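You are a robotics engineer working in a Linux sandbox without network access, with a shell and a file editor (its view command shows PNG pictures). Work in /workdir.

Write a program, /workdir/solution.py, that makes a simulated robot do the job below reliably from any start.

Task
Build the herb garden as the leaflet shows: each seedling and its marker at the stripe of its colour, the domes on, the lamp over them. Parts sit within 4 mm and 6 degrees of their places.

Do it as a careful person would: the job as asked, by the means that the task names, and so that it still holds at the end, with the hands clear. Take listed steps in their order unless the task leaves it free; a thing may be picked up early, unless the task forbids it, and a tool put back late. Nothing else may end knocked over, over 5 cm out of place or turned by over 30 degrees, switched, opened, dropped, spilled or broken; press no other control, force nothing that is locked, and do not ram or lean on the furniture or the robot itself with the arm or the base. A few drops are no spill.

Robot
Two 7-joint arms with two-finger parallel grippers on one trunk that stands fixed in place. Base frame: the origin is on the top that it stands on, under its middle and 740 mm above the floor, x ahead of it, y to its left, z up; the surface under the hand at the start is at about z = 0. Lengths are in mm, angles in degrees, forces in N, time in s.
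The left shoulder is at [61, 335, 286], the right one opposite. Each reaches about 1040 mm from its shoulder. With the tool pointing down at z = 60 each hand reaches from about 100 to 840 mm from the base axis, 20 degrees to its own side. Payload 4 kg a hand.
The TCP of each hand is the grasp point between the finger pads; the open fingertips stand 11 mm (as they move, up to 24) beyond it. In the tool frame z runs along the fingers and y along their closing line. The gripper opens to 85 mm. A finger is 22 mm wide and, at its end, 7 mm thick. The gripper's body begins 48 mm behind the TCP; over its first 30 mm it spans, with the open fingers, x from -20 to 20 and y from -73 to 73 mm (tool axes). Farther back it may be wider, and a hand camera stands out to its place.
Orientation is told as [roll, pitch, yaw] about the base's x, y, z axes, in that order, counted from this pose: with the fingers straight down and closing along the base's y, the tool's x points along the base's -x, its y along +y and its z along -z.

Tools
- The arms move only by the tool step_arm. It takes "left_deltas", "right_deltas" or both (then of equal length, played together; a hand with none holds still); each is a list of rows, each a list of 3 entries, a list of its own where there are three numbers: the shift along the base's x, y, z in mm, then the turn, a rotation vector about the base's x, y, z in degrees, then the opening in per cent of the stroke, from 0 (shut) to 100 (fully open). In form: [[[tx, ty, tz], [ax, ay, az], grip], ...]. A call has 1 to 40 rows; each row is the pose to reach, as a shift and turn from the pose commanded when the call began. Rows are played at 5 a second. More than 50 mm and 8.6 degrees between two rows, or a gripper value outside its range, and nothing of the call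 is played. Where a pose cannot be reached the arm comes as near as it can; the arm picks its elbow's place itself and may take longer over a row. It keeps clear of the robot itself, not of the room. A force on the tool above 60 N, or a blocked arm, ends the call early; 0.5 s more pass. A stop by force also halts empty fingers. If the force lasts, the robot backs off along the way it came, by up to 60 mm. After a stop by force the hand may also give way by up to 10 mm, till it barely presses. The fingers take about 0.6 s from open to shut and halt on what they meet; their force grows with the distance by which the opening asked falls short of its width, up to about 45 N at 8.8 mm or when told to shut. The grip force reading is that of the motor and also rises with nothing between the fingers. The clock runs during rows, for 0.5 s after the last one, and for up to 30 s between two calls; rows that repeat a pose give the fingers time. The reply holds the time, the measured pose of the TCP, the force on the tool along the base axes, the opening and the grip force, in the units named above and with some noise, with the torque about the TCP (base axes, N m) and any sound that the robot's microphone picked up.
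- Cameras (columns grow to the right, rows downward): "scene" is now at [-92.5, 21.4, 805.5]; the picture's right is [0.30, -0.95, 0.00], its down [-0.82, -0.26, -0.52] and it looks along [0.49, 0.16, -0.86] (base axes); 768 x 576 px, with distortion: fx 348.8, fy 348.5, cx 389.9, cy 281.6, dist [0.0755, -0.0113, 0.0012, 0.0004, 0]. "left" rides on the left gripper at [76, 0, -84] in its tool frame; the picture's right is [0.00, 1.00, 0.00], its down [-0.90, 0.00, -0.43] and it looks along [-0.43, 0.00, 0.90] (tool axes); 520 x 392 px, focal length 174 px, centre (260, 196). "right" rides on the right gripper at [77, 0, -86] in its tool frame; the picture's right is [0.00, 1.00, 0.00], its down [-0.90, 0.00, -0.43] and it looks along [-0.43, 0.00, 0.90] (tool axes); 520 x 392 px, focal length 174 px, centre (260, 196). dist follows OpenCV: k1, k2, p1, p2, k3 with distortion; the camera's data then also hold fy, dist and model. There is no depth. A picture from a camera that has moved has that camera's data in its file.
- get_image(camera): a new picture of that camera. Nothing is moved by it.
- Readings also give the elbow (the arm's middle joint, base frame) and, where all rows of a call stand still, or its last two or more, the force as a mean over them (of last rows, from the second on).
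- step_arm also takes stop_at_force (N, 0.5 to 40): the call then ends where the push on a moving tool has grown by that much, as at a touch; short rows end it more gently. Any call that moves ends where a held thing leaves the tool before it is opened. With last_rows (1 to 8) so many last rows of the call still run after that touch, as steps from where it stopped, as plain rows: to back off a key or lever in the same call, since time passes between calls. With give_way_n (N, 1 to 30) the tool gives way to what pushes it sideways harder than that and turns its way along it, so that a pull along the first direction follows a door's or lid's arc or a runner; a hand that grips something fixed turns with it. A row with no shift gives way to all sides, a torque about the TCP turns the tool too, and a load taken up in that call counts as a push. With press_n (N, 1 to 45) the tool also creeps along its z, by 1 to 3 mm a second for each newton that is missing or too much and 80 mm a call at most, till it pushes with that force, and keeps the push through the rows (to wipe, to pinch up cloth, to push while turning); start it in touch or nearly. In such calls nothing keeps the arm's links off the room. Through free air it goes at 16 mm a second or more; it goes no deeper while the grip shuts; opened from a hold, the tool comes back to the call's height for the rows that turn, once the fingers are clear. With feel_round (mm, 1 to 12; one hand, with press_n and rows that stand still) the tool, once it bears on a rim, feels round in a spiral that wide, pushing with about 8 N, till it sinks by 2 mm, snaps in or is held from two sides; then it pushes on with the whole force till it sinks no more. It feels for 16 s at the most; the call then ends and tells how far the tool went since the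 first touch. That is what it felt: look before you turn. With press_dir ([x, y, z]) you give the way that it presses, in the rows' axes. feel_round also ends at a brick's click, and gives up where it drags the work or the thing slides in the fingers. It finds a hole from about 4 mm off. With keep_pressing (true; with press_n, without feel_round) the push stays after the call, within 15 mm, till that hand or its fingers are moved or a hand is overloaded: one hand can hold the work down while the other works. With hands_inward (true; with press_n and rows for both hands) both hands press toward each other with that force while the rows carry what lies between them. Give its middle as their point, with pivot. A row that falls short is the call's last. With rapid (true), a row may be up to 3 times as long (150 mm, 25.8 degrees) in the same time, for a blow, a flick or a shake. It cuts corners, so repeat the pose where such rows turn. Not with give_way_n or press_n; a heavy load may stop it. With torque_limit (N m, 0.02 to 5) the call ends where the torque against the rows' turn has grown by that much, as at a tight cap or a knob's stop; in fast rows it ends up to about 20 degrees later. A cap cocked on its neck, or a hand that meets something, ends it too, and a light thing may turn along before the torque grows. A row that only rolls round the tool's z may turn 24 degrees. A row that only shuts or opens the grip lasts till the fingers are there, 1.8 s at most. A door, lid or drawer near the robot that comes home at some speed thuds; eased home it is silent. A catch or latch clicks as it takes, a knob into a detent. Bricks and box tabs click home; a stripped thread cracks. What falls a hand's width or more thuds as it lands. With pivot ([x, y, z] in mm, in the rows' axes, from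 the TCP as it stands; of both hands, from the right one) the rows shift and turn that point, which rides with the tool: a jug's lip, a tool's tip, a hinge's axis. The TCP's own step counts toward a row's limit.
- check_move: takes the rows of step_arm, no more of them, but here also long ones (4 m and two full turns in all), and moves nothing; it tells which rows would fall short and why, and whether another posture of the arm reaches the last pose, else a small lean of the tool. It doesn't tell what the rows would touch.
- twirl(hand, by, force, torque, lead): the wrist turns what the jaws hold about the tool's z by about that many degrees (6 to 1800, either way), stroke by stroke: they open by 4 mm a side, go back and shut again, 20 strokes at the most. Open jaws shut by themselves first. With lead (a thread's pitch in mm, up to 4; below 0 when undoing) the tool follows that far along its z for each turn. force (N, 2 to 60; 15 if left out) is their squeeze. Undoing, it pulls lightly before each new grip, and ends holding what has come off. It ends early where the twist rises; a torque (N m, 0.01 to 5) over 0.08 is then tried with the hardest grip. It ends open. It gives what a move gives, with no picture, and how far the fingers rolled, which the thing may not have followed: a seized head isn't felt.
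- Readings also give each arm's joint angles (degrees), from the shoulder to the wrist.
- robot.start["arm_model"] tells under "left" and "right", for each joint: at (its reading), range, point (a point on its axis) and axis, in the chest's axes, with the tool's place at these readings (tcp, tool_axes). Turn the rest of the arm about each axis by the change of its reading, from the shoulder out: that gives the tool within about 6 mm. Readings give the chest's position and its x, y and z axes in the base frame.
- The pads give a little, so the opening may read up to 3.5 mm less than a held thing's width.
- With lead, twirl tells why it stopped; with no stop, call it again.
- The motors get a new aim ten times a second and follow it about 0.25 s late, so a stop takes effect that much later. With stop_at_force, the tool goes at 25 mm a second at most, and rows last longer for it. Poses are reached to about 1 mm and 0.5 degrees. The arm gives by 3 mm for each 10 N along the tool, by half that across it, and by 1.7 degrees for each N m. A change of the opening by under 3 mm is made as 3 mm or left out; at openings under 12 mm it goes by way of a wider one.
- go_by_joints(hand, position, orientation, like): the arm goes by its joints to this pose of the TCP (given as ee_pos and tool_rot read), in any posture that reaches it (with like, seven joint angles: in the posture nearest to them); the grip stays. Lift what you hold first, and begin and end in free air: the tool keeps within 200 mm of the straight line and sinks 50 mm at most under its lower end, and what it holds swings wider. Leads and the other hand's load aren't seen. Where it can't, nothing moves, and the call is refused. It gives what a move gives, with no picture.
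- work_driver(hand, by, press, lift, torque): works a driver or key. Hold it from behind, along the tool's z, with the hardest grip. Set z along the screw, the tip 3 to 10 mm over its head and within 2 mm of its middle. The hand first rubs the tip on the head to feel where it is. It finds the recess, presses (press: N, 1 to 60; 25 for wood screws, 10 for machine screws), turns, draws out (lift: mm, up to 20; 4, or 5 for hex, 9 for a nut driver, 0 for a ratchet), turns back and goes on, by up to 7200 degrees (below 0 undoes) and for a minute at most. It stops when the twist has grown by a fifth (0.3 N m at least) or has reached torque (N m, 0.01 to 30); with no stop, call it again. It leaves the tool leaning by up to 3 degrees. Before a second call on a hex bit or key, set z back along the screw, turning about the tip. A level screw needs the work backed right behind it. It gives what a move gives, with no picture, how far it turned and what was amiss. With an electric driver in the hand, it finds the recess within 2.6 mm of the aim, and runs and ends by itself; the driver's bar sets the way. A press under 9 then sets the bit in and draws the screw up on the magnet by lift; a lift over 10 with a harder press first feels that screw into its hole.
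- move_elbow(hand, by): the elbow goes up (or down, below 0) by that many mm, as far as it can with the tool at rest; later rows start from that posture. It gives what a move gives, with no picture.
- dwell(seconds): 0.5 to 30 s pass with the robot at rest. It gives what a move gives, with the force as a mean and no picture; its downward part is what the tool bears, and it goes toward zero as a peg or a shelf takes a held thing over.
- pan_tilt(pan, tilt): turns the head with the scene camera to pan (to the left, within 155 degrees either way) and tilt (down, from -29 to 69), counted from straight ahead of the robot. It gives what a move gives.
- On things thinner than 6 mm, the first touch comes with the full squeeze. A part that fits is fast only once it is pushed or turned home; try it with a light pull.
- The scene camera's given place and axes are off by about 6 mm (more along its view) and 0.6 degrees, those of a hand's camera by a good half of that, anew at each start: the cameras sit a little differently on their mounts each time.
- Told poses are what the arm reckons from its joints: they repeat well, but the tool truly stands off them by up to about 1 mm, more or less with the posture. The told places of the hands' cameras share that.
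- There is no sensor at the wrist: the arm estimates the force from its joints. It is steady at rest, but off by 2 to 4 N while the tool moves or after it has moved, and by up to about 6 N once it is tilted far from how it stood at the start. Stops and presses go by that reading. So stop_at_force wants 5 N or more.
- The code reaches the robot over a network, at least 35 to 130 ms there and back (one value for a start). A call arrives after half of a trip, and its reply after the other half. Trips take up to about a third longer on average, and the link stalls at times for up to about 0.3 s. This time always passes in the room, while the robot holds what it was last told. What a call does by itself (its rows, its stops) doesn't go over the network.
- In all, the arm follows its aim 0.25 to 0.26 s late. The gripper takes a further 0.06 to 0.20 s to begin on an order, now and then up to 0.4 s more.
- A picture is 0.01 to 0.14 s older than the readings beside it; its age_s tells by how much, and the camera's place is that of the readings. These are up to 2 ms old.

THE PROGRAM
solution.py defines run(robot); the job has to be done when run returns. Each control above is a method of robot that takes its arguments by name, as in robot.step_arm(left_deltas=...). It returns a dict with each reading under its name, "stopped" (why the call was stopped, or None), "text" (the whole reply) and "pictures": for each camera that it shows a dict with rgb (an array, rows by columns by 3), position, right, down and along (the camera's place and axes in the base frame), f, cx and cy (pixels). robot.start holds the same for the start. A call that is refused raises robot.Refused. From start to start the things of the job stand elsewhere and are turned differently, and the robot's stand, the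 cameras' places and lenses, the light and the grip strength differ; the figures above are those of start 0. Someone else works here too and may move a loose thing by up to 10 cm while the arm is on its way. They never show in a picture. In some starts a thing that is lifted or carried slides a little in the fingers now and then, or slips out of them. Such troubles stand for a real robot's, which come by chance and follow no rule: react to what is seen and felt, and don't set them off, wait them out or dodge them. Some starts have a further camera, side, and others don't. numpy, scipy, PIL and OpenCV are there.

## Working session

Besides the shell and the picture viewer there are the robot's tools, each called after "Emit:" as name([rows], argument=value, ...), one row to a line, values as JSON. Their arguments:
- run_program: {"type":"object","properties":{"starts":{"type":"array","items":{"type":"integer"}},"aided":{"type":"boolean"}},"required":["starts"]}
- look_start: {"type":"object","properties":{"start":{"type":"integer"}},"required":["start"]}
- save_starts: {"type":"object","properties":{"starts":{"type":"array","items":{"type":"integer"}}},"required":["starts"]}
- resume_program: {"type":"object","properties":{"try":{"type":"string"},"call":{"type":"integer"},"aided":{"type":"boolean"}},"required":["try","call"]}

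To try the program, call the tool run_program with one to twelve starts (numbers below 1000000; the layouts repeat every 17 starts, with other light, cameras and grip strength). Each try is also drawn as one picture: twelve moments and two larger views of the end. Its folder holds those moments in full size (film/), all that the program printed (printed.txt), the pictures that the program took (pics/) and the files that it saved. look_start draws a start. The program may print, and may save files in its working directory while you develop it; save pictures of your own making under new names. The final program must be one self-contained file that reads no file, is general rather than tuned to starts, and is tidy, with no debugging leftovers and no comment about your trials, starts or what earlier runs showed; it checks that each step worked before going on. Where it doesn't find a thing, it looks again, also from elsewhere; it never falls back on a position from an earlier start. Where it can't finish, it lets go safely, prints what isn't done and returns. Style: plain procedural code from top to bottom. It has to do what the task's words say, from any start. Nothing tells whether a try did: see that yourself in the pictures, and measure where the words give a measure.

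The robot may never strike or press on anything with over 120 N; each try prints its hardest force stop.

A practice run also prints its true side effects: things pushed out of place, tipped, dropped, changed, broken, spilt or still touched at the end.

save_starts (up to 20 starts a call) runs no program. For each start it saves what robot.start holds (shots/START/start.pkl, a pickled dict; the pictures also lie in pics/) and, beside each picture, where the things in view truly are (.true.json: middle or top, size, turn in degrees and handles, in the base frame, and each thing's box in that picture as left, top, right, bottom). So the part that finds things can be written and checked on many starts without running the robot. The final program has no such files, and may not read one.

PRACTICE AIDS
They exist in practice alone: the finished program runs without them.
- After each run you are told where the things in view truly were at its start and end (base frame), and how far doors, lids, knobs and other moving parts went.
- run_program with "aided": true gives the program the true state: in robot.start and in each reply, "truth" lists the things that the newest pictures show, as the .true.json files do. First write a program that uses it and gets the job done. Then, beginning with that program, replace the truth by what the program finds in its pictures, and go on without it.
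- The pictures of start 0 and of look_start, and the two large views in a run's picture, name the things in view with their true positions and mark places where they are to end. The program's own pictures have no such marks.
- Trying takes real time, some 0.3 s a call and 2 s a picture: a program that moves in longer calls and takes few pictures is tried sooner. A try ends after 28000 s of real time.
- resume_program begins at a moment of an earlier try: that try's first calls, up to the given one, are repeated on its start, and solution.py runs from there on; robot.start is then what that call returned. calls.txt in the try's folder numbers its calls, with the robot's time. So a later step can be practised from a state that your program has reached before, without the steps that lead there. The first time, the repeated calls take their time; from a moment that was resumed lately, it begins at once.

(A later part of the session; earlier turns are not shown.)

Emit:
run_program(starts=[283,284,285,286,287,288,294,303,311,320,321,326])

```text
start 283: the program ran to its end; ended at 902 s after 531 calls; force stops 0; side effects: none; picture: runs/039_start283/film.png
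truly, at the start (base frame, mm): herb garden tank middle [223.0, 226.0, 31.0], turned -95.0 degrees; water level float middle [441.0, 357.0, 37.0], turned -112.0 degrees; planting deck middle [103.0, 483.0, 11.0], turned 176.0 degrees; wick pot middle [95.0, 6.0, 26.0], turned -21.0 degrees; basil seedling middle [266.0, -82.0, 40.0], turned 1.0 degrees; basil marker middle [392.0, 499.0, 33.0], turned -89.0 degrees; seedling dome middle [478.0, 14.0, 30.0], turned -6.0 degrees; wick pot middle [60.0, -131.0, 26.0], turned -111.0 degrees; thyme seedling middle [298.0, -272.0, 40.0], turned 135.0 degrees; thyme marker middle [390.0, 603.0, 33.0], turned -89.0 degrees; seedling dome middle [358.0, -153.0, 30.0], turned 42.0 degrees; wick pot middle [180.0, -146.0, 26.0], turned 135.0 degrees; chives seedling middle [387.0, -37.0, 40.0], turned 117.0 degrees; chives marker middle [391.0, 551.0, 33.0], turned -89.0 degrees; seedling dome middle [470.0, -153.0, 30.0], turned -26.0 degrees; lamp post middle [390.0, 653.0, 101.0], turned -89.0 degrees
truly, at the end (base frame, mm): herb garden tank middle [223.0, 226.0, 31.0], turned -95.0 degrees; water level float middle [237.0, 106.0, 45.0], turned -171.0 degrees; planting deck middle [210.0, 227.0, 63.0], turned -95.0 degrees; wick pot middle [222.0, 227.0, 46.0], turned -55.0 degrees; basil seedling middle [230.0, 306.0, 64.0], turned -98.0 degrees; basil marker middle [175.0, 311.0, 61.0], turned 85.0 degrees; seedling dome middle [215.0, 147.0, 91.0], turned 25.0 degrees; wick pot middle [216.0, 147.0, 46.0], turned -140.0 degrees; thyme seedling middle [221.0, 226.0, 64.0], turned 84.0 degrees; thyme marker middle [169.0, 231.0, 61.0], turned -95.0 degrees; seedling dome middle [230.0, 307.0, 91.0], turned 100.0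 degrees; wick pot middle [229.0, 306.0, 46.0], turned 112.0 degrees; chives seedling middle [215.0, 146.0, 64.0], turned 158.0 degrees; chives marker middle [162.0, 152.0, 61.0], turned -95.0 degrees; seedling dome middle [222.0, 227.0, 91.0], turned 24.0 degrees; lamp post middle [283.0, 221.0, 115.0], turned 175.0 degrees
deck: it has slipped out of the fingers
pot 3: it has slipped out of the fingers
basil seedling: it has slipped out of the fingers
dome 1: it is no longer where it was
The herb garden is built.

start 284: the program ran to its end; ended at 661 s after 404 calls; force stops 0; side effects: none; picture: runs/039_start284/film.png
truly, at the start (base frame, mm): herb garden tank middle [337.0, 203.0, 31.0], turned -85.0 degrees; water level float middle [174.0, 228.0, 37.0], turned 156.0 degrees; planting deck middle [229.0, 565.0, 11.0], turned 22.0 degrees; wick pot middle [106.0, 55.0, 26.0], turned 151.0 degrees; basil seedling middle [275.0, -113.0, 40.0], turned -151.0 degrees; basil marker middle [508.0, 380.0, 33.0], turned -79.0 degrees; seedling dome middle [501.0, 29.0, 30.0], turned -56.0 degrees; wick pot middle [359.0, -271.0, 26.0], turned -91.0 degrees; thyme seedling middle [405.0, -94.0, 40.0], turned 138.0 degrees; thyme marker middle [487.0, 482.0, 33.0], turned -79.0 degrees; seedling dome middle [522.0, -65.0, 30.0], turned 114.0 degrees; wick pot middle [252.0, -270.0, 26.0], turned 22.0 degrees; chives seedling middle [349.0, 8.0, 40.0], turned -107.0 degrees; chives marker middle [497.0, 431.0, 33.0], turned -79.0 degrees; seedling dome middle [532.0, -245.0, 30.0], turned 167.0 degrees; lamp post middle [477.0, 531.0, 101.0], turned -79.0 degrees
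truly, at the end (base frame, mm): herb garden tank middle [337.0, 203.0, 31.0], turned -85.0 degrees; planting deck middle [324.0, 203.0, 63.0], turned -85.0 degrees; wick pot middle [344.0, 124.0, 46.0], turned 114.0 degrees; basil seedling middle [330.0, 284.0, 64.0], turned -99.0 degrees; basil marker middle [277.0, 279.0, 61.0], turned -85.0 degrees; seedling dome middle [337.0, 204.0, 91.0], turned -40.0 degrees; wick pot middle [337.0, 205.0, 46.0], turned -53.0 degrees; thyme seedling middle [336.0, 204.0, 64.0], turned 161.0 degrees; thyme marker middle [283.0, 200.0, 61.0], turned -86.0 degrees; seedling dome middle [331.0, 284.0, 91.0], turned 148.0 degrees; wick pot middle [331.0, 284.0, 46.0], turned -9.0 degrees; chives seedling middle [343.0, 125.0, 64.0], turned -101.0 degrees; chives marker middle [289.0, 121.0, 61.0], turned -86.0 degrees; seedling dome middle [344.0, 126.0, 91.0], turned -150.0 degrees; lamp post middle [398.0, 208.0, 115.0], turned -85.0 degrees; grow lamp head middle [362.0, 205.0, 200.0], turned -85.0 degrees
The herb garden is built.

start 285: the program ran to its end; ended at 734 s after 456 calls; force stops 0; side effects: none; picture: runs/039_start285/film.png
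truly, at the start (base frame, mm): herb garden tank middle [296.0, 95.0, 31.0], turned -96.0 degrees; water level float middle [613.0, 478.0, 37.0], turned 8.0 degrees; planting deck middle [296.0, 477.0, 11.0], turned -113.0 degrees; wick pot middle [153.0, -240.0, 26.0], turned 14.0 degrees; basil seedling middle [335.0, -211.0, 40.0], turned 84.0 degrees; basil marker middle [480.0, 292.0, 33.0], turned -84.0 degrees; seedling dome middle [463.0, -121.0, 30.0], turned 73.0 degrees; wick pot middle [314.0, -123.0, 26.0], turned -56.0 degrees; thyme seedling middle [424.0, -265.0, 40.0], turned -67.0 degrees; thyme marker middle [469.0, 395.0, 33.0], turned -84.0 degrees; seedling dome middle [570.0, -249.0, 30.0], turned -82.0 degrees; wick pot middle [518.0, -403.0, 26.0], turned 24.0 degrees; chives seedling middle [489.0, -42.0, 40.0], turned 69.0 degrees; chives marker middle [475.0, 344.0, 33.0], turned -84.0 degrees; seedling dome middle [345.0, -398.0, 30.0], turned -139.0 degrees; lamp post middle [464.0, 445.0, 101.0], turned -84.0 degrees
truly, at the end (base frame, mm): herb garden tank middle [296.0, 95.0, 31.0], turned -96.0 degrees; water level float middle [307.0, -24.0, 45.0], turned -62.0 degrees; planting deck middle [283.0, 98.0, 63.0], turned -96.0 degrees; wick pot middle [286.0, 16.0, 46.0], turned -46.0 degrees; basil seedling middle [304.0, 175.0, 64.0], turned 123.0 degrees; basil marker middle [250.0, 181.0, 61.0], turned -96.0 degrees; seedling dome middle [305.0, 175.0, 91.0], turned 95.0 degrees; wick pot middle [305.0, 176.0, 46.0], turned -22.0 degrees; thyme seedling middle [295.0, 97.0, 64.0], turned -19.0 degrees; thyme marker middle [241.0, 103.0, 61.0], turned -97.0 degrees; seedling dome middle [295.0, 98.0, 91.0], turned -5.0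 degrees; wick pot middle [295.0, 97.0, 46.0], turned 86.0 degrees; chives seedling middle [286.0, 16.0, 64.0], turned 91.0 degrees; chives marker middle [233.0, 23.0, 61.0], turned -96.0 degrees; seedling dome middle [287.0, 16.0, 91.0], turned -87.0 degrees; lamp post middle [356.0, 88.0, 115.0], turned -96.0 degrees
dome 2: it is no longer where it was
The herb garden is built.

start 286: the program ran to its end; ended at 698 s after 427 calls; force stops 0; side effects: none; picture: runs/039_start286/film.png
truly, at the start (base frame, mm): herb garden tank middle [291.0, -133.0, 31.0], turned -89.0 degrees; water level float middle [86.0, 178.0, 37.0], turned -119.0 degrees; planting deck middle [263.0, 180.0, 11.0], turned -89.0 degrees; wick pot middle [99.0, -41.0, 26.0], turned 24.0 degrees; basil seedling middle [237.0, -380.0, 40.0], turned -12.0 degrees; basil marker middle [405.0, 168.0, 33.0], turned -105.0 degrees; seedling dome middle [424.0, -274.0, 30.0], turned 106.0 degrees; wick pot middle [627.0, -463.0, 26.0], turned -158.0 degrees; thyme seedling middle [308.0, -419.0, 40.0], turned -145.0 degrees; thyme marker middle [432.0, 268.0, 33.0], turned -105.0 degrees; seedling dome middle [456.0, -376.0, 30.0], turned -83.0 degrees; wick pot middle [78.0, -185.0, 26.0], turned -78.0 degrees; chives seedling middle [320.0, -347.0, 40.0], turned 131.0 degrees; chives marker middle [418.0, 218.0, 33.0], turned -105.0 degrees; seedling dome middle [372.0, -562.0, 30.0], turned 39.0 degrees; lamp post middle [445.0, 317.0, 101.0], turned -105.0 degrees
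truly, at the end (base frame, mm): herb garden tank middle [291.0, -133.0, 31.0], turned -89.0 degrees; water level float middle [316.0, -251.0, 45.0], turned -174.0 degrees; planting deck middle [279.0, -133.0, 63.0], turned -89.0 degrees; wick pot middle [291.0, -212.0, 46.0], turned -12.0 degrees; basil seedling middle [290.0, -52.0, 64.0], turned 53.0 degrees; basil marker middle [235.0, -54.0, 61.0], turned -90.0 degrees; seedling dome middle [291.0, -132.0, 91.0], turned 136.0 degrees; wick pot middle [291.0, -132.0, 46.0], turned -52.0 degrees; thyme seedling middle [290.0, -133.0, 64.0], turned -83.0 degrees; thyme marker middle [237.0, -134.0, 61.0], turned -89.0 degrees; seedling dome middle [290.0, -52.0, 91.0], turned -30.0 degrees; wick pot middle [290.0, -53.0, 46.0], turned -47.0 degrees; chives seedling middle [291.0, -213.0, 64.0], turned 164.0 degrees; chives marker middle [238.0, -214.0, 61.0], turned -89.0 degrees; seedling dome middle [292.0, -212.0, 91.0], turned 102.0 degrees; lamp post middle [351.0, -132.0, 115.0], turned -179.0 degrees
The herb garden is built.

start 287: the program ran to its end; ended at 724 s after 423 calls; force stops 0; side effects: none; picture: runs/039_start287/film.png
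truly, at the start (base frame, mm): herb garden tank middle [308.0, 84.0, 31.0], turned -93.0 degrees; water level float middle [556.0, 310.0, 37.0], turned -122.0 degrees; planting deck middle [204.0, 404.0, 11.0], turned 82.0 degrees; wick pot middle [165.0, -383.0, 26.0], turned 33.0 degrees; basil seedling middle [243.0, -223.0, 40.0], turned 17.0 degrees; basil marker middle [402.0, 332.0, 33.0], turned -105.0 degrees; seedling dome middle [513.0, -75.0, 30.0], turned -69.0 degrees; wick pot middle [96.0, -16.0, 26.0], turned 171.0 degrees; thyme seedling middle [337.0, -270.0, 40.0], turned 137.0 degrees; thyme marker middle [428.0, 433.0, 33.0], turned -105.0 degrees; seedling dome middle [353.0, -154.0, 30.0], turned 38.0 degrees; wick pot middle [351.0, -371.0, 26.0], turned 161.0 degrees; chives seedling middle [433.0, -54.0, 40.0], turned -85.0 degrees; chives marker middle [415.0, 382.0, 33.0], turned -105.0 degrees; seedling dome middle [481.0, -276.0, 30.0], turned -14.0 degrees; lamp post middle [440.0, 481.0, 101.0], turned -105.0 degrees
truly, at the end (base frame, mm): herb garden tank middle [308.0, 85.0, 31.0], turned -93.0 degrees; water level float middle [327.0, -34.0, 45.0], turned -176.0 degrees; planting deck middle [297.0, 86.0, 63.0], turned -93.0 degrees; wick pot middle [309.0, 86.0, 46.0], turned 17.0 degrees; basil seedling middle [312.0, 165.0, 64.0], turned 51.0 degrees; basil marker middle [259.0, 168.0, 61.0], turned -93.0 degrees; seedling dome middle [313.0, 164.0, 91.0], turned -53.0 degrees; wick pot middle [305.0, 5.0, 46.0], turned 141.0 degrees; thyme seedling middle [309.0, 85.0, 64.0], turned -171.0 degrees; thyme marker middle [255.0, 87.0, 61.0], turned -92.0 degrees; seedling dome middle [309.0, 86.0, 91.0], turned 70.0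 degrees; wick pot middle [312.0, 165.0, 46.0], turned -137.0 degrees; chives seedling middle [305.0, 5.0, 64.0], turned -69.0 degrees; chives marker middle [252.0, 8.0, 61.0], turned -92.0 degrees; seedling dome middle [305.0, 6.0, 91.0], turned 36.0 degrees; lamp post middle [369.0, 82.0, 115.0], turned 177.0 degrees
The herb garden is built.

start 288: the program ran to its end; ended at 700 s after 416 calls; force stops 0; side effects: none; picture: runs/039_start288/film.png
truly, at the start (base frame, mm): herb garden tank middle [290.0, -194.0, 31.0], turned -80.0 degrees; water level float middle [531.0, 8.0, 37.0], turned 80.0 degrees; planting deck middle [211.0, 118.0, 11.0], turned -45.0 degrees; wick pot middle [248.0, -436.0, 26.0], turned 5.0 degrees; basil seedling middle [341.0, -515.0, 40.0], turned -31.0 degrees; basil marker middle [452.0, 72.0, 33.0], turned -89.0 degrees; seedling dome middle [535.0, -374.0, 30.0], turned -99.0 degrees; wick pot middle [598.0, -509.0, 26.0], turned -147.0 degrees; thyme seedling middle [497.0, -612.0, 40.0], turned -77.0 degrees; thyme marker middle [450.0, 176.0, 33.0], turned -89.0 degrees; seedling dome middle [482.0, -539.0, 30.0], turned -92.0 degrees; wick pot middle [200.0, -572.0, 26.0], turned -31.0 degrees; chives seedling middle [446.0, -383.0, 40.0], turned 107.0 degrees; chives marker middle [451.0, 124.0, 33.0], turned -89.0 degrees; seedling dome middle [574.0, -682.0, 30.0], turned 97.0 degrees; lamp post middle [449.0, 226.0, 101.0], turned -89.0 degrees
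truly, at the end (base frame, mm): herb garden tank middle [290.0, -194.0, 31.0], turned -80.0 degrees; water level float middle [334.0, -305.0, 45.0], turned 50.0 degrees; planting deck middle [277.0, -195.0, 63.0], turned -80.0 degrees; wick pot middle [275.0, -114.0, 46.0], turned 72.0 degrees; basil seedling middle [275.0, -115.0, 64.0], turned 40.0 degrees; basil marker middle [221.0, -124.0, 61.0], turned 100.0 degrees; seedling dome middle [276.0, -115.0, 91.0], turned -46.0 degrees; wick pot middle [288.0, -193.0, 46.0], turned -79.0 degrees; thyme seedling middle [289.0, -193.0, 64.0], turned -14.0 degrees; thyme marker middle [235.0, -202.0, 61.0], turned 101.0 degrees; seedling dome middle [289.0, -194.0, 91.0], turned -29.0 degrees; wick pot middle [303.0, -271.0, 46.0], turned 20.0 degrees; chives seedling middle [302.0, -271.0, 64.0], turned 124.0 degrees; chives marker middle [250.0, -280.0, 61.0], turned -80.0 degrees; seedling dome middle [303.0, -271.0, 91.0], turned -122.0 degrees; lamp post middle [349.0, -182.0, 115.0], turned -170.0 degrees
The herb garden is built.

start 294: the program ran to its end; ended at 754 s after 417 calls; force stops 0; side effects: none; picture: runs/039_start294/film.png
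truly, at the start (base frame, mm): herb garden tank middle [237.0, -30.0, 31.0], turned -82.0 degrees; water level float middle [-13.0, 177.0, 37.0], turned -41.0 degrees; planting deck middle [198.0, 281.0, 11.0], turned -92.0 degrees; wick pot middle [360.0, -471.0, 26.0], turned -127.0 degrees; basil seedling middle [211.0, -227.0, 40.0], turned -107.0 degrees; basil marker middle [313.0, 238.0, 33.0], turned -94.0 degrees; seedling dome middle [356.0, -232.0, 30.0], turned 110.0 degrees; wick pot middle [23.0, -427.0, 26.0], turned 83.0 degrees; thyme seedling middle [259.0, -378.0, 40.0], turned 79.0 degrees; thyme marker middle [321.0, 342.0, 33.0], turned -94.0 degrees; seedling dome middle [348.0, -330.0, 30.0], turned -95.0 degrees; wick pot middle [50.0, -204.0, 26.0], turned -77.0 degrees; chives seedling middle [231.0, -310.0, 40.0], turned -53.0 degrees; chives marker middle [317.0, 290.0, 33.0], turned -94.0 degrees; seedling dome middle [472.0, -373.0, 30.0], turned 19.0 degrees; lamp post middle [324.0, 392.0, 101.0], turned -94.0 degrees
truly, at the end (base frame, mm): herb garden tank middle [237.0, -30.0, 31.0], turned -82.0 degrees; water level float middle [277.0, -143.0, 45.0], turned -84.0 degrees; planting deck middle [224.0, -31.0, 63.0], turned -82.0 degrees; wick pot middle [226.0, 50.0, 46.0], turned -37.0 degrees; basil seedling middle [225.0, 50.0, 64.0], turned -87.0 degrees; basil marker middle [172.0, 42.0, 61.0], turned -82.0 degrees; seedling dome middle [225.0, 50.0, 91.0], turned 152.0 degrees; wick pot middle [247.0, -109.0, 46.0], turned 126.0 degrees; thyme seedling middle [237.0, -30.0, 64.0], turned 139.0 degrees; thyme marker middle [184.0, -38.0, 61.0], turned -82.0 degrees; seedling dome middle [248.0, -109.0, 91.0], turned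 -58.0 degrees; wick pot middle [237.0, -29.0, 46.0], turned -143.0 degrees; chives seedling middle [248.0, -109.0, 64.0], turned -41.0 degrees; chives marker middle [195.0, -117.0, 61.0], turned -82.0 degrees; seedling dome middle [237.0, -29.0, 91.0], turned 85.0 degrees; lamp post middle [297.0, -21.0, 115.0], turned -172.0 degrees
The herb garden is built.

start 303: the program ran to its end; ended at 672 s after 412 calls; force stops 0; side effects: none; picture: runs/039_start303/film.png
truly, at the start (base frame, mm): herb garden tank middle [291.0, -133.0, 31.0], turned -89.0 degrees; water level float middle [86.0, 178.0, 37.0], turned -119.0 degrees; planting deck middle [263.0, 180.0, 11.0], turned -89.0 degrees; wick pot middle [99.0, -41.0, 26.0], turned 24.0 degrees; basil seedling middle [237.0, -380.0, 40.0], turned -12.0 degrees; basil marker middle [405.0, 168.0, 33.0], turned -105.0 degrees; seedling dome middle [424.0, -274.0, 30.0], turned 106.0 degrees; wick pot middle [627.0, -463.0, 26.0], turned -158.0 degrees; thyme seedling middle [308.0, -419.0, 40.0], turned -145.0 degrees; thyme marker middle [432.0, 268.0, 33.0], turned -105.0 degrees; seedling dome middle [456.0, -376.0, 30.0], turned -83.0 degrees; wick pot middle [78.0, -185.0, 26.0], turned -78.0 degrees; chives seedling middle [320.0, -347.0, 40.0], turned 131.0 degrees; chives marker middle [418.0, 218.0, 33.0], turned -105.0 degrees; seedling dome middle [372.0, -562.0, 30.0], turned 39.0 degrees; lamp post middle [445.0, 317.0, 101.0], turned -105.0 degrees
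truly, at the end (base frame, mm): herb garden tank middle [291.0, -133.0, 31.0], turned -89.0 degrees; water level float middle [316.0, -250.0, 45.0], turned -169.0 degrees; planting deck middle [278.0, -132.0, 63.0], turned -89.0 degrees; wick pot middle [291.0, -213.0, 46.0], turned -6.0 degrees; basil seedling middle [290.0, -53.0, 64.0], turned 61.0 degrees; basil marker middle [235.0, -53.0, 61.0], turned -89.0 degrees; seedling dome middle [290.0, -52.0, 91.0], turned 144.0 degrees; wick pot middle [291.0, -133.0, 46.0], turned -179.0 degrees; thyme seedling middle [290.0, -132.0, 64.0], turned -87.0 degrees; thyme marker middle [237.0, -132.0, 61.0], turned -89.0 degrees; seedling dome middle [290.0, -132.0, 91.0], turned -32.0 degrees; wick pot middle [289.0, -53.0, 46.0], turned -44.0 degrees; chives seedling middle [291.0, -212.0, 64.0], turned 163.0 degrees; chives marker middle [237.0, -213.0, 61.0], turned -89.0 degrees; seedling dome middle [291.0, -212.0, 91.0], turned 101.0 degrees; lamp post middle [351.0, -132.0, 115.0], turned -179.0 degrees
The herb garden is built.

start 311: the program ran to its end; ended at 224 s after 96 calls; force stops 0; side effects: none; picture: runs/039_start311/film.png
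truly, at the start (base frame, mm): herb garden tank middle [237.0, -30.0, 31.0], turned -82.0 degrees; water level float middle [-13.0, 177.0, 37.0], turned -41.0 degrees; planting deck middle [198.0, 281.0, 11.0], turned -92.0 degrees; wick pot middle [360.0, -471.0, 26.0], turned -127.0 degrees; basil seedling middle [211.0, -227.0, 40.0], turned -107.0 degrees; basil marker middle [313.0, 238.0, 33.0], turned -94.0 degrees; seedling dome middle [356.0, -232.0, 30.0], turned 110.0 degrees; wick pot middle [23.0, -427.0, 26.0], turned 83.0 degrees; thyme seedling middle [259.0, -378.0, 40.0], turned 79.0 degrees; thyme marker middle [321.0, 342.0, 33.0], turned -94.0 degrees; seedling dome middle [348.0, -330.0, 30.0], turned -95.0 degrees; wick pot middle [50.0, -204.0, 26.0], turned -77.0 degrees; chives seedling middle [231.0, -310.0, 40.0], turned -53.0 degrees; chives marker middle [317.0, 290.0, 33.0], turned -94.0 degrees; seedling dome middle [472.0, -373.0, 30.0], turned 19.0 degrees; lamp post middle [324.0, 392.0, 101.0], turned -94.0 degrees
truly, at the end (base frame, mm): herb garden tank middle [237.0, -30.0, 31.0], turned -82.0 degrees; water level float middle [-74.0, 200.0, 9.0], turned -126.0 degrees; planting deck middle [198.0, 281.0, 11.0], turned -92.0 degrees; wick pot middle [360.0, -471.0, 26.0], turned -127.0 degrees; basil seedling middle [211.0, -227.0, 40.0], turned -107.0 degrees; basil marker middle [313.0, 238.0, 33.0], turned -94.0 degrees; seedling dome middle [356.0, -232.0, 30.0], turned 110.0 degrees; wick pot middle [23.0, -427.0, 26.0], turned 83.0 degrees; thyme seedling middle [259.0, -378.0, 40.0], turned 79.0 degrees; thyme marker middle [321.0, 342.0, 33.0], turned -94.0 degrees; seedling dome middle [348.0, -330.0, 30.0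], turned -95.0 degrees; wick pot middle [50.0, -204.0, 26.0], turned -77.0 degrees; chives seedling middle [231.0, -310.0, 40.0], turned -53.0 degrees; chives marker middle [317.0, 290.0, 33.0], turned -94.0 degrees; seedling dome middle [472.0, -373.0, 30.0], turned 19.0 degrees; lamp post middle [324.0, 392.0, 101.0], turned -94.0 degrees
float: it has slipped out of the fingers
float: no free way for the right hand
float: no free way for the right hand
float: no free way for the right hand
float: no free way for the right hand
float: no free way for the right hand
float: no free way for the right hand
float: no free way for the right hand
float: no free way for the right hand
float: no free way for the right hand
float: no free way for the right hand
The herb garden is not finished: not done: float, deck, pot 1, pot 2, pot 3, basil seedling, thyme seedling, chives seedling, basil marker, thyme marker, chives marker, dome 1, dome 2, dome 3, post, lamp
The right hand is not at rest: no free way for the right hand

start 320: the program ran to its end; ended at 701 s after 420 calls; force stops 0; side effects: none; picture: runs/039_start320/film.png
truly, at the start (base frame, mm): herb garden tank middle [291.0, -133.0, 31.0], turned -89.0 degrees; water level float middle [86.0, 178.0, 37.0], turned -119.0 degrees; planting deck middle [263.0, 180.0, 11.0], turned -89.0 degrees; wick pot middle [99.0, -41.0, 26.0], turned 24.0 degrees; basil seedling middle [237.0, -380.0, 40.0], turned -12.0 degrees; basil marker middle [405.0, 168.0, 33.0], turned -105.0 degrees; seedling dome middle [424.0, -274.0, 30.0], turned 106.0 degrees; wick pot middle [627.0, -463.0, 26.0], turned -158.0 degrees; thyme seedling middle [308.0, -419.0, 40.0], turned -145.0 degrees;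 thyme marker middle [432.0, 268.0, 33.0], turned -105.0 degrees; seedling dome middle [456.0, -376.0, 30.0], turned -83.0 degrees; wick pot middle [78.0, -185.0, 26.0], turned -78.0 degrees; chives seedling middle [320.0, -347.0, 40.0], turned 131.0 degrees; chives marker middle [418.0, 218.0, 33.0], turned -105.0 degrees; seedling dome middle [372.0, -562.0, 30.0], turned 39.0 degrees; lamp post middle [445.0, 317.0, 101.0], turned -105.0 degrees
truly, at the end (base frame, mm): herb garden tank middle [291.0, -133.0, 31.0], turned -89.0 degrees; water level float middle [316.0, -252.0, 45.0], turned -175.0 degrees; planting deck middle [279.0, -132.0, 63.0], turned -89.0 degrees; wick pot middle [293.0, -212.0, 46.0], turned -1.0 degrees; basil seedling middle [291.0, -53.0, 64.0], turned 51.0 degrees; basil marker middle [237.0, -52.0, 61.0], turned -89.0 degrees; seedling dome middle [291.0, -133.0, 91.0], turned 136.0 degrees; wick pot middle [291.0, -132.0, 46.0], turned -40.0 degrees; thyme seedling middle [291.0, -133.0, 64.0], turned -88.0 degrees; thyme marker middle [238.0, -132.0, 61.0], turned -89.0 degrees; seedling dome middle [291.0, -53.0, 91.0], turned -31.0 degrees; wick pot middle [291.0, -52.0, 46.0], turned -44.0 degrees; chives seedling middle [292.0, -213.0, 64.0], turned 161.0 degrees; chives marker middle [238.0, -213.0, 61.0], turned -90.0 degrees; seedling dome middle [293.0, -212.0, 91.0], turned 97.0 degrees; lamp post middle [352.0, -132.0, 115.0], turned -179.0 degrees
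The herb garden is built.

start 321: the program ran to its end; ended at 733 s after 416 calls; force stops 0; side effects: none; picture: runs/039_start321/film.png
truly, at the start (base frame, mm): herb garden tank middle [308.0, 84.0, 31.0], turned -93.0 degrees; water level float middle [556.0, 310.0, 37.0], turned -122.0 degrees; planting deck middle [204.0, 404.0, 11.0], turned 82.0 degrees; wick pot middle [165.0, -383.0, 26.0], turned 33.0 degrees; basil seedling middle [243.0, -223.0, 40.0], turned 17.0 degrees; basil marker middle [402.0, 332.0, 33.0], turned -105.0 degrees; seedling dome middle [513.0, -76.0, 30.0], turned -69.0 degrees; wick pot middle [96.0, -16.0, 26.0], turned 171.0 degrees; thyme seedling middle [337.0, -270.0, 40.0], turned 137.0 degrees; thyme marker middle [428.0, 433.0, 33.0], turned -105.0 degrees; seedling dome middle [353.0, -154.0, 30.0], turned 38.0 degrees; wick pot middle [351.0, -371.0, 26.0], turned 161.0 degrees; chives seedling middle [433.0, -54.0, 40.0], turned -85.0 degrees; chives marker middle [415.0, 382.0, 33.0], turned -105.0 degrees; seedling dome middle [481.0, -276.0, 30.0], turned -14.0 degrees; lamp post middle [440.0, 481.0, 101.0], turned -105.0 degrees
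truly, at the end (base frame, mm): herb garden tank middle [308.0, 84.0, 31.0], turned -93.0 degrees; water level float middle [328.0, -35.0, 45.0], turned 175.0 degrees; planting deck middle [296.0, 86.0, 63.0], turned -93.0 degrees; wick pot middle [308.0, 85.0, 46.0], turned 19.0 degrees; basil seedling middle [312.0, 165.0, 64.0], turned 53.0 degrees; basil marker middle [258.0, 168.0, 61.0], turned -93.0 degrees; seedling dome middle [312.0, 165.0, 91.0], turned -67.0 degrees; wick pot middle [304.0, 6.0, 46.0], turned 148.0 degrees; thyme seedling middle [308.0, 86.0, 64.0], turned -172.0 degrees; thyme marker middle [254.0, 87.0, 61.0], turned -93.0 degrees; seedling dome middle [308.0, 86.0, 91.0], turned 74.0 degrees; wick pot middle [312.0, 165.0, 46.0], turned -131.0 degrees; chives seedling middle [304.0, 5.0, 64.0], turned -73.0 degrees; chives marker middle [250.0, 7.0, 61.0], turned -93.0 degrees; seedling dome middle [304.0, 6.0, 91.0], turned 29.0 degrees; grow lamp head middle [333.0, 82.0, 200.0], turned -93.0 degrees
The herb garden is built.

start 326: the program ran to its end; ended at 739 s after 435 calls; force stops 0; side effects: none; picture: runs/039_start326/film.png
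truly, at the start (base frame, mm): herb garden tank middle [300.0, -220.0, 31.0], turned 67.0 degrees; water level float middle [480.0, -36.0, 37.0], turned -169.0 degrees; planting deck middle [240.0, 153.0, 11.0], turned -34.0 degrees; wick pot middle [212.0, -454.0, 26.0], turned 44.0 degrees; basil seedling middle [305.0, -490.0, 40.0], turned -180.0 degrees; basil marker middle [446.0, 44.0, 33.0], turned -104.0 degrees; seedling dome middle [480.0, -407.0, 30.0], turned 62.0 degrees; wick pot middle [251.0, -575.0, 26.0], turned -155.0 degrees; thyme seedling middle [390.0, -583.0, 40.0], turned 53.0 degrees; thyme marker middle [471.0, 145.0, 33.0], turned -104.0 degrees; seedling dome middle [536.0, -552.0, 30.0], turned 32.0 degrees; wick pot middle [275.0, -707.0, 26.0], turned 101.0 degrees; chives seedling middle [317.0, -429.0, 40.0], turned -16.0 degrees; chives marker middle [459.0, 95.0, 33.0], turned -104.0 degrees; seedling dome middle [519.0, -715.0, 30.0], turned -163.0 degrees; lamp post middle [484.0, 194.0, 101.0], turned -104.0 degrees
truly, at the end (base frame, mm): herb garden tank middle [300.0, -220.0, 31.0], turned 67.0 degrees; planting deck middle [312.0, -226.0, 63.0], turned 67.0 degrees; wick pot middle [270.0, -294.0, 46.0], turned 83.0 degrees; basil seedling middle [269.0, -295.0, 64.0], turned -127.0 degrees; basil marker middle [320.0, -315.0, 61.0], turned 67.0 degrees; seedling dome middle [301.0, -221.0, 91.0], turned 92.0 degrees; wick pot middle [301.0, -221.0, 46.0], turned -84.0 degrees; thyme seedling middle [301.0, -221.0, 64.0], turned 114.0 degrees; thyme marker middle [350.0, -242.0, 61.0], turned 67.0 degrees; seedling dome middle [270.0, -294.0, 91.0], turned -170.0 degrees; wick pot middle [333.0, -147.0, 46.0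], turned -158.0 degrees; chives seedling middle [333.0, -148.0, 64.0], turned 44.0 degrees; chives marker middle [382.0, -169.0, 61.0], turned -113.0 degrees; seedling dome middle [332.0, -147.0, 91.0], turned -94.0 degrees; lamp post middle [245.0, -196.0, 115.0], turned -113.0 degrees; grow lamp head middle [277.0, -210.0, 200.0], turned 67.0 degrees
The herb garden is built.
```

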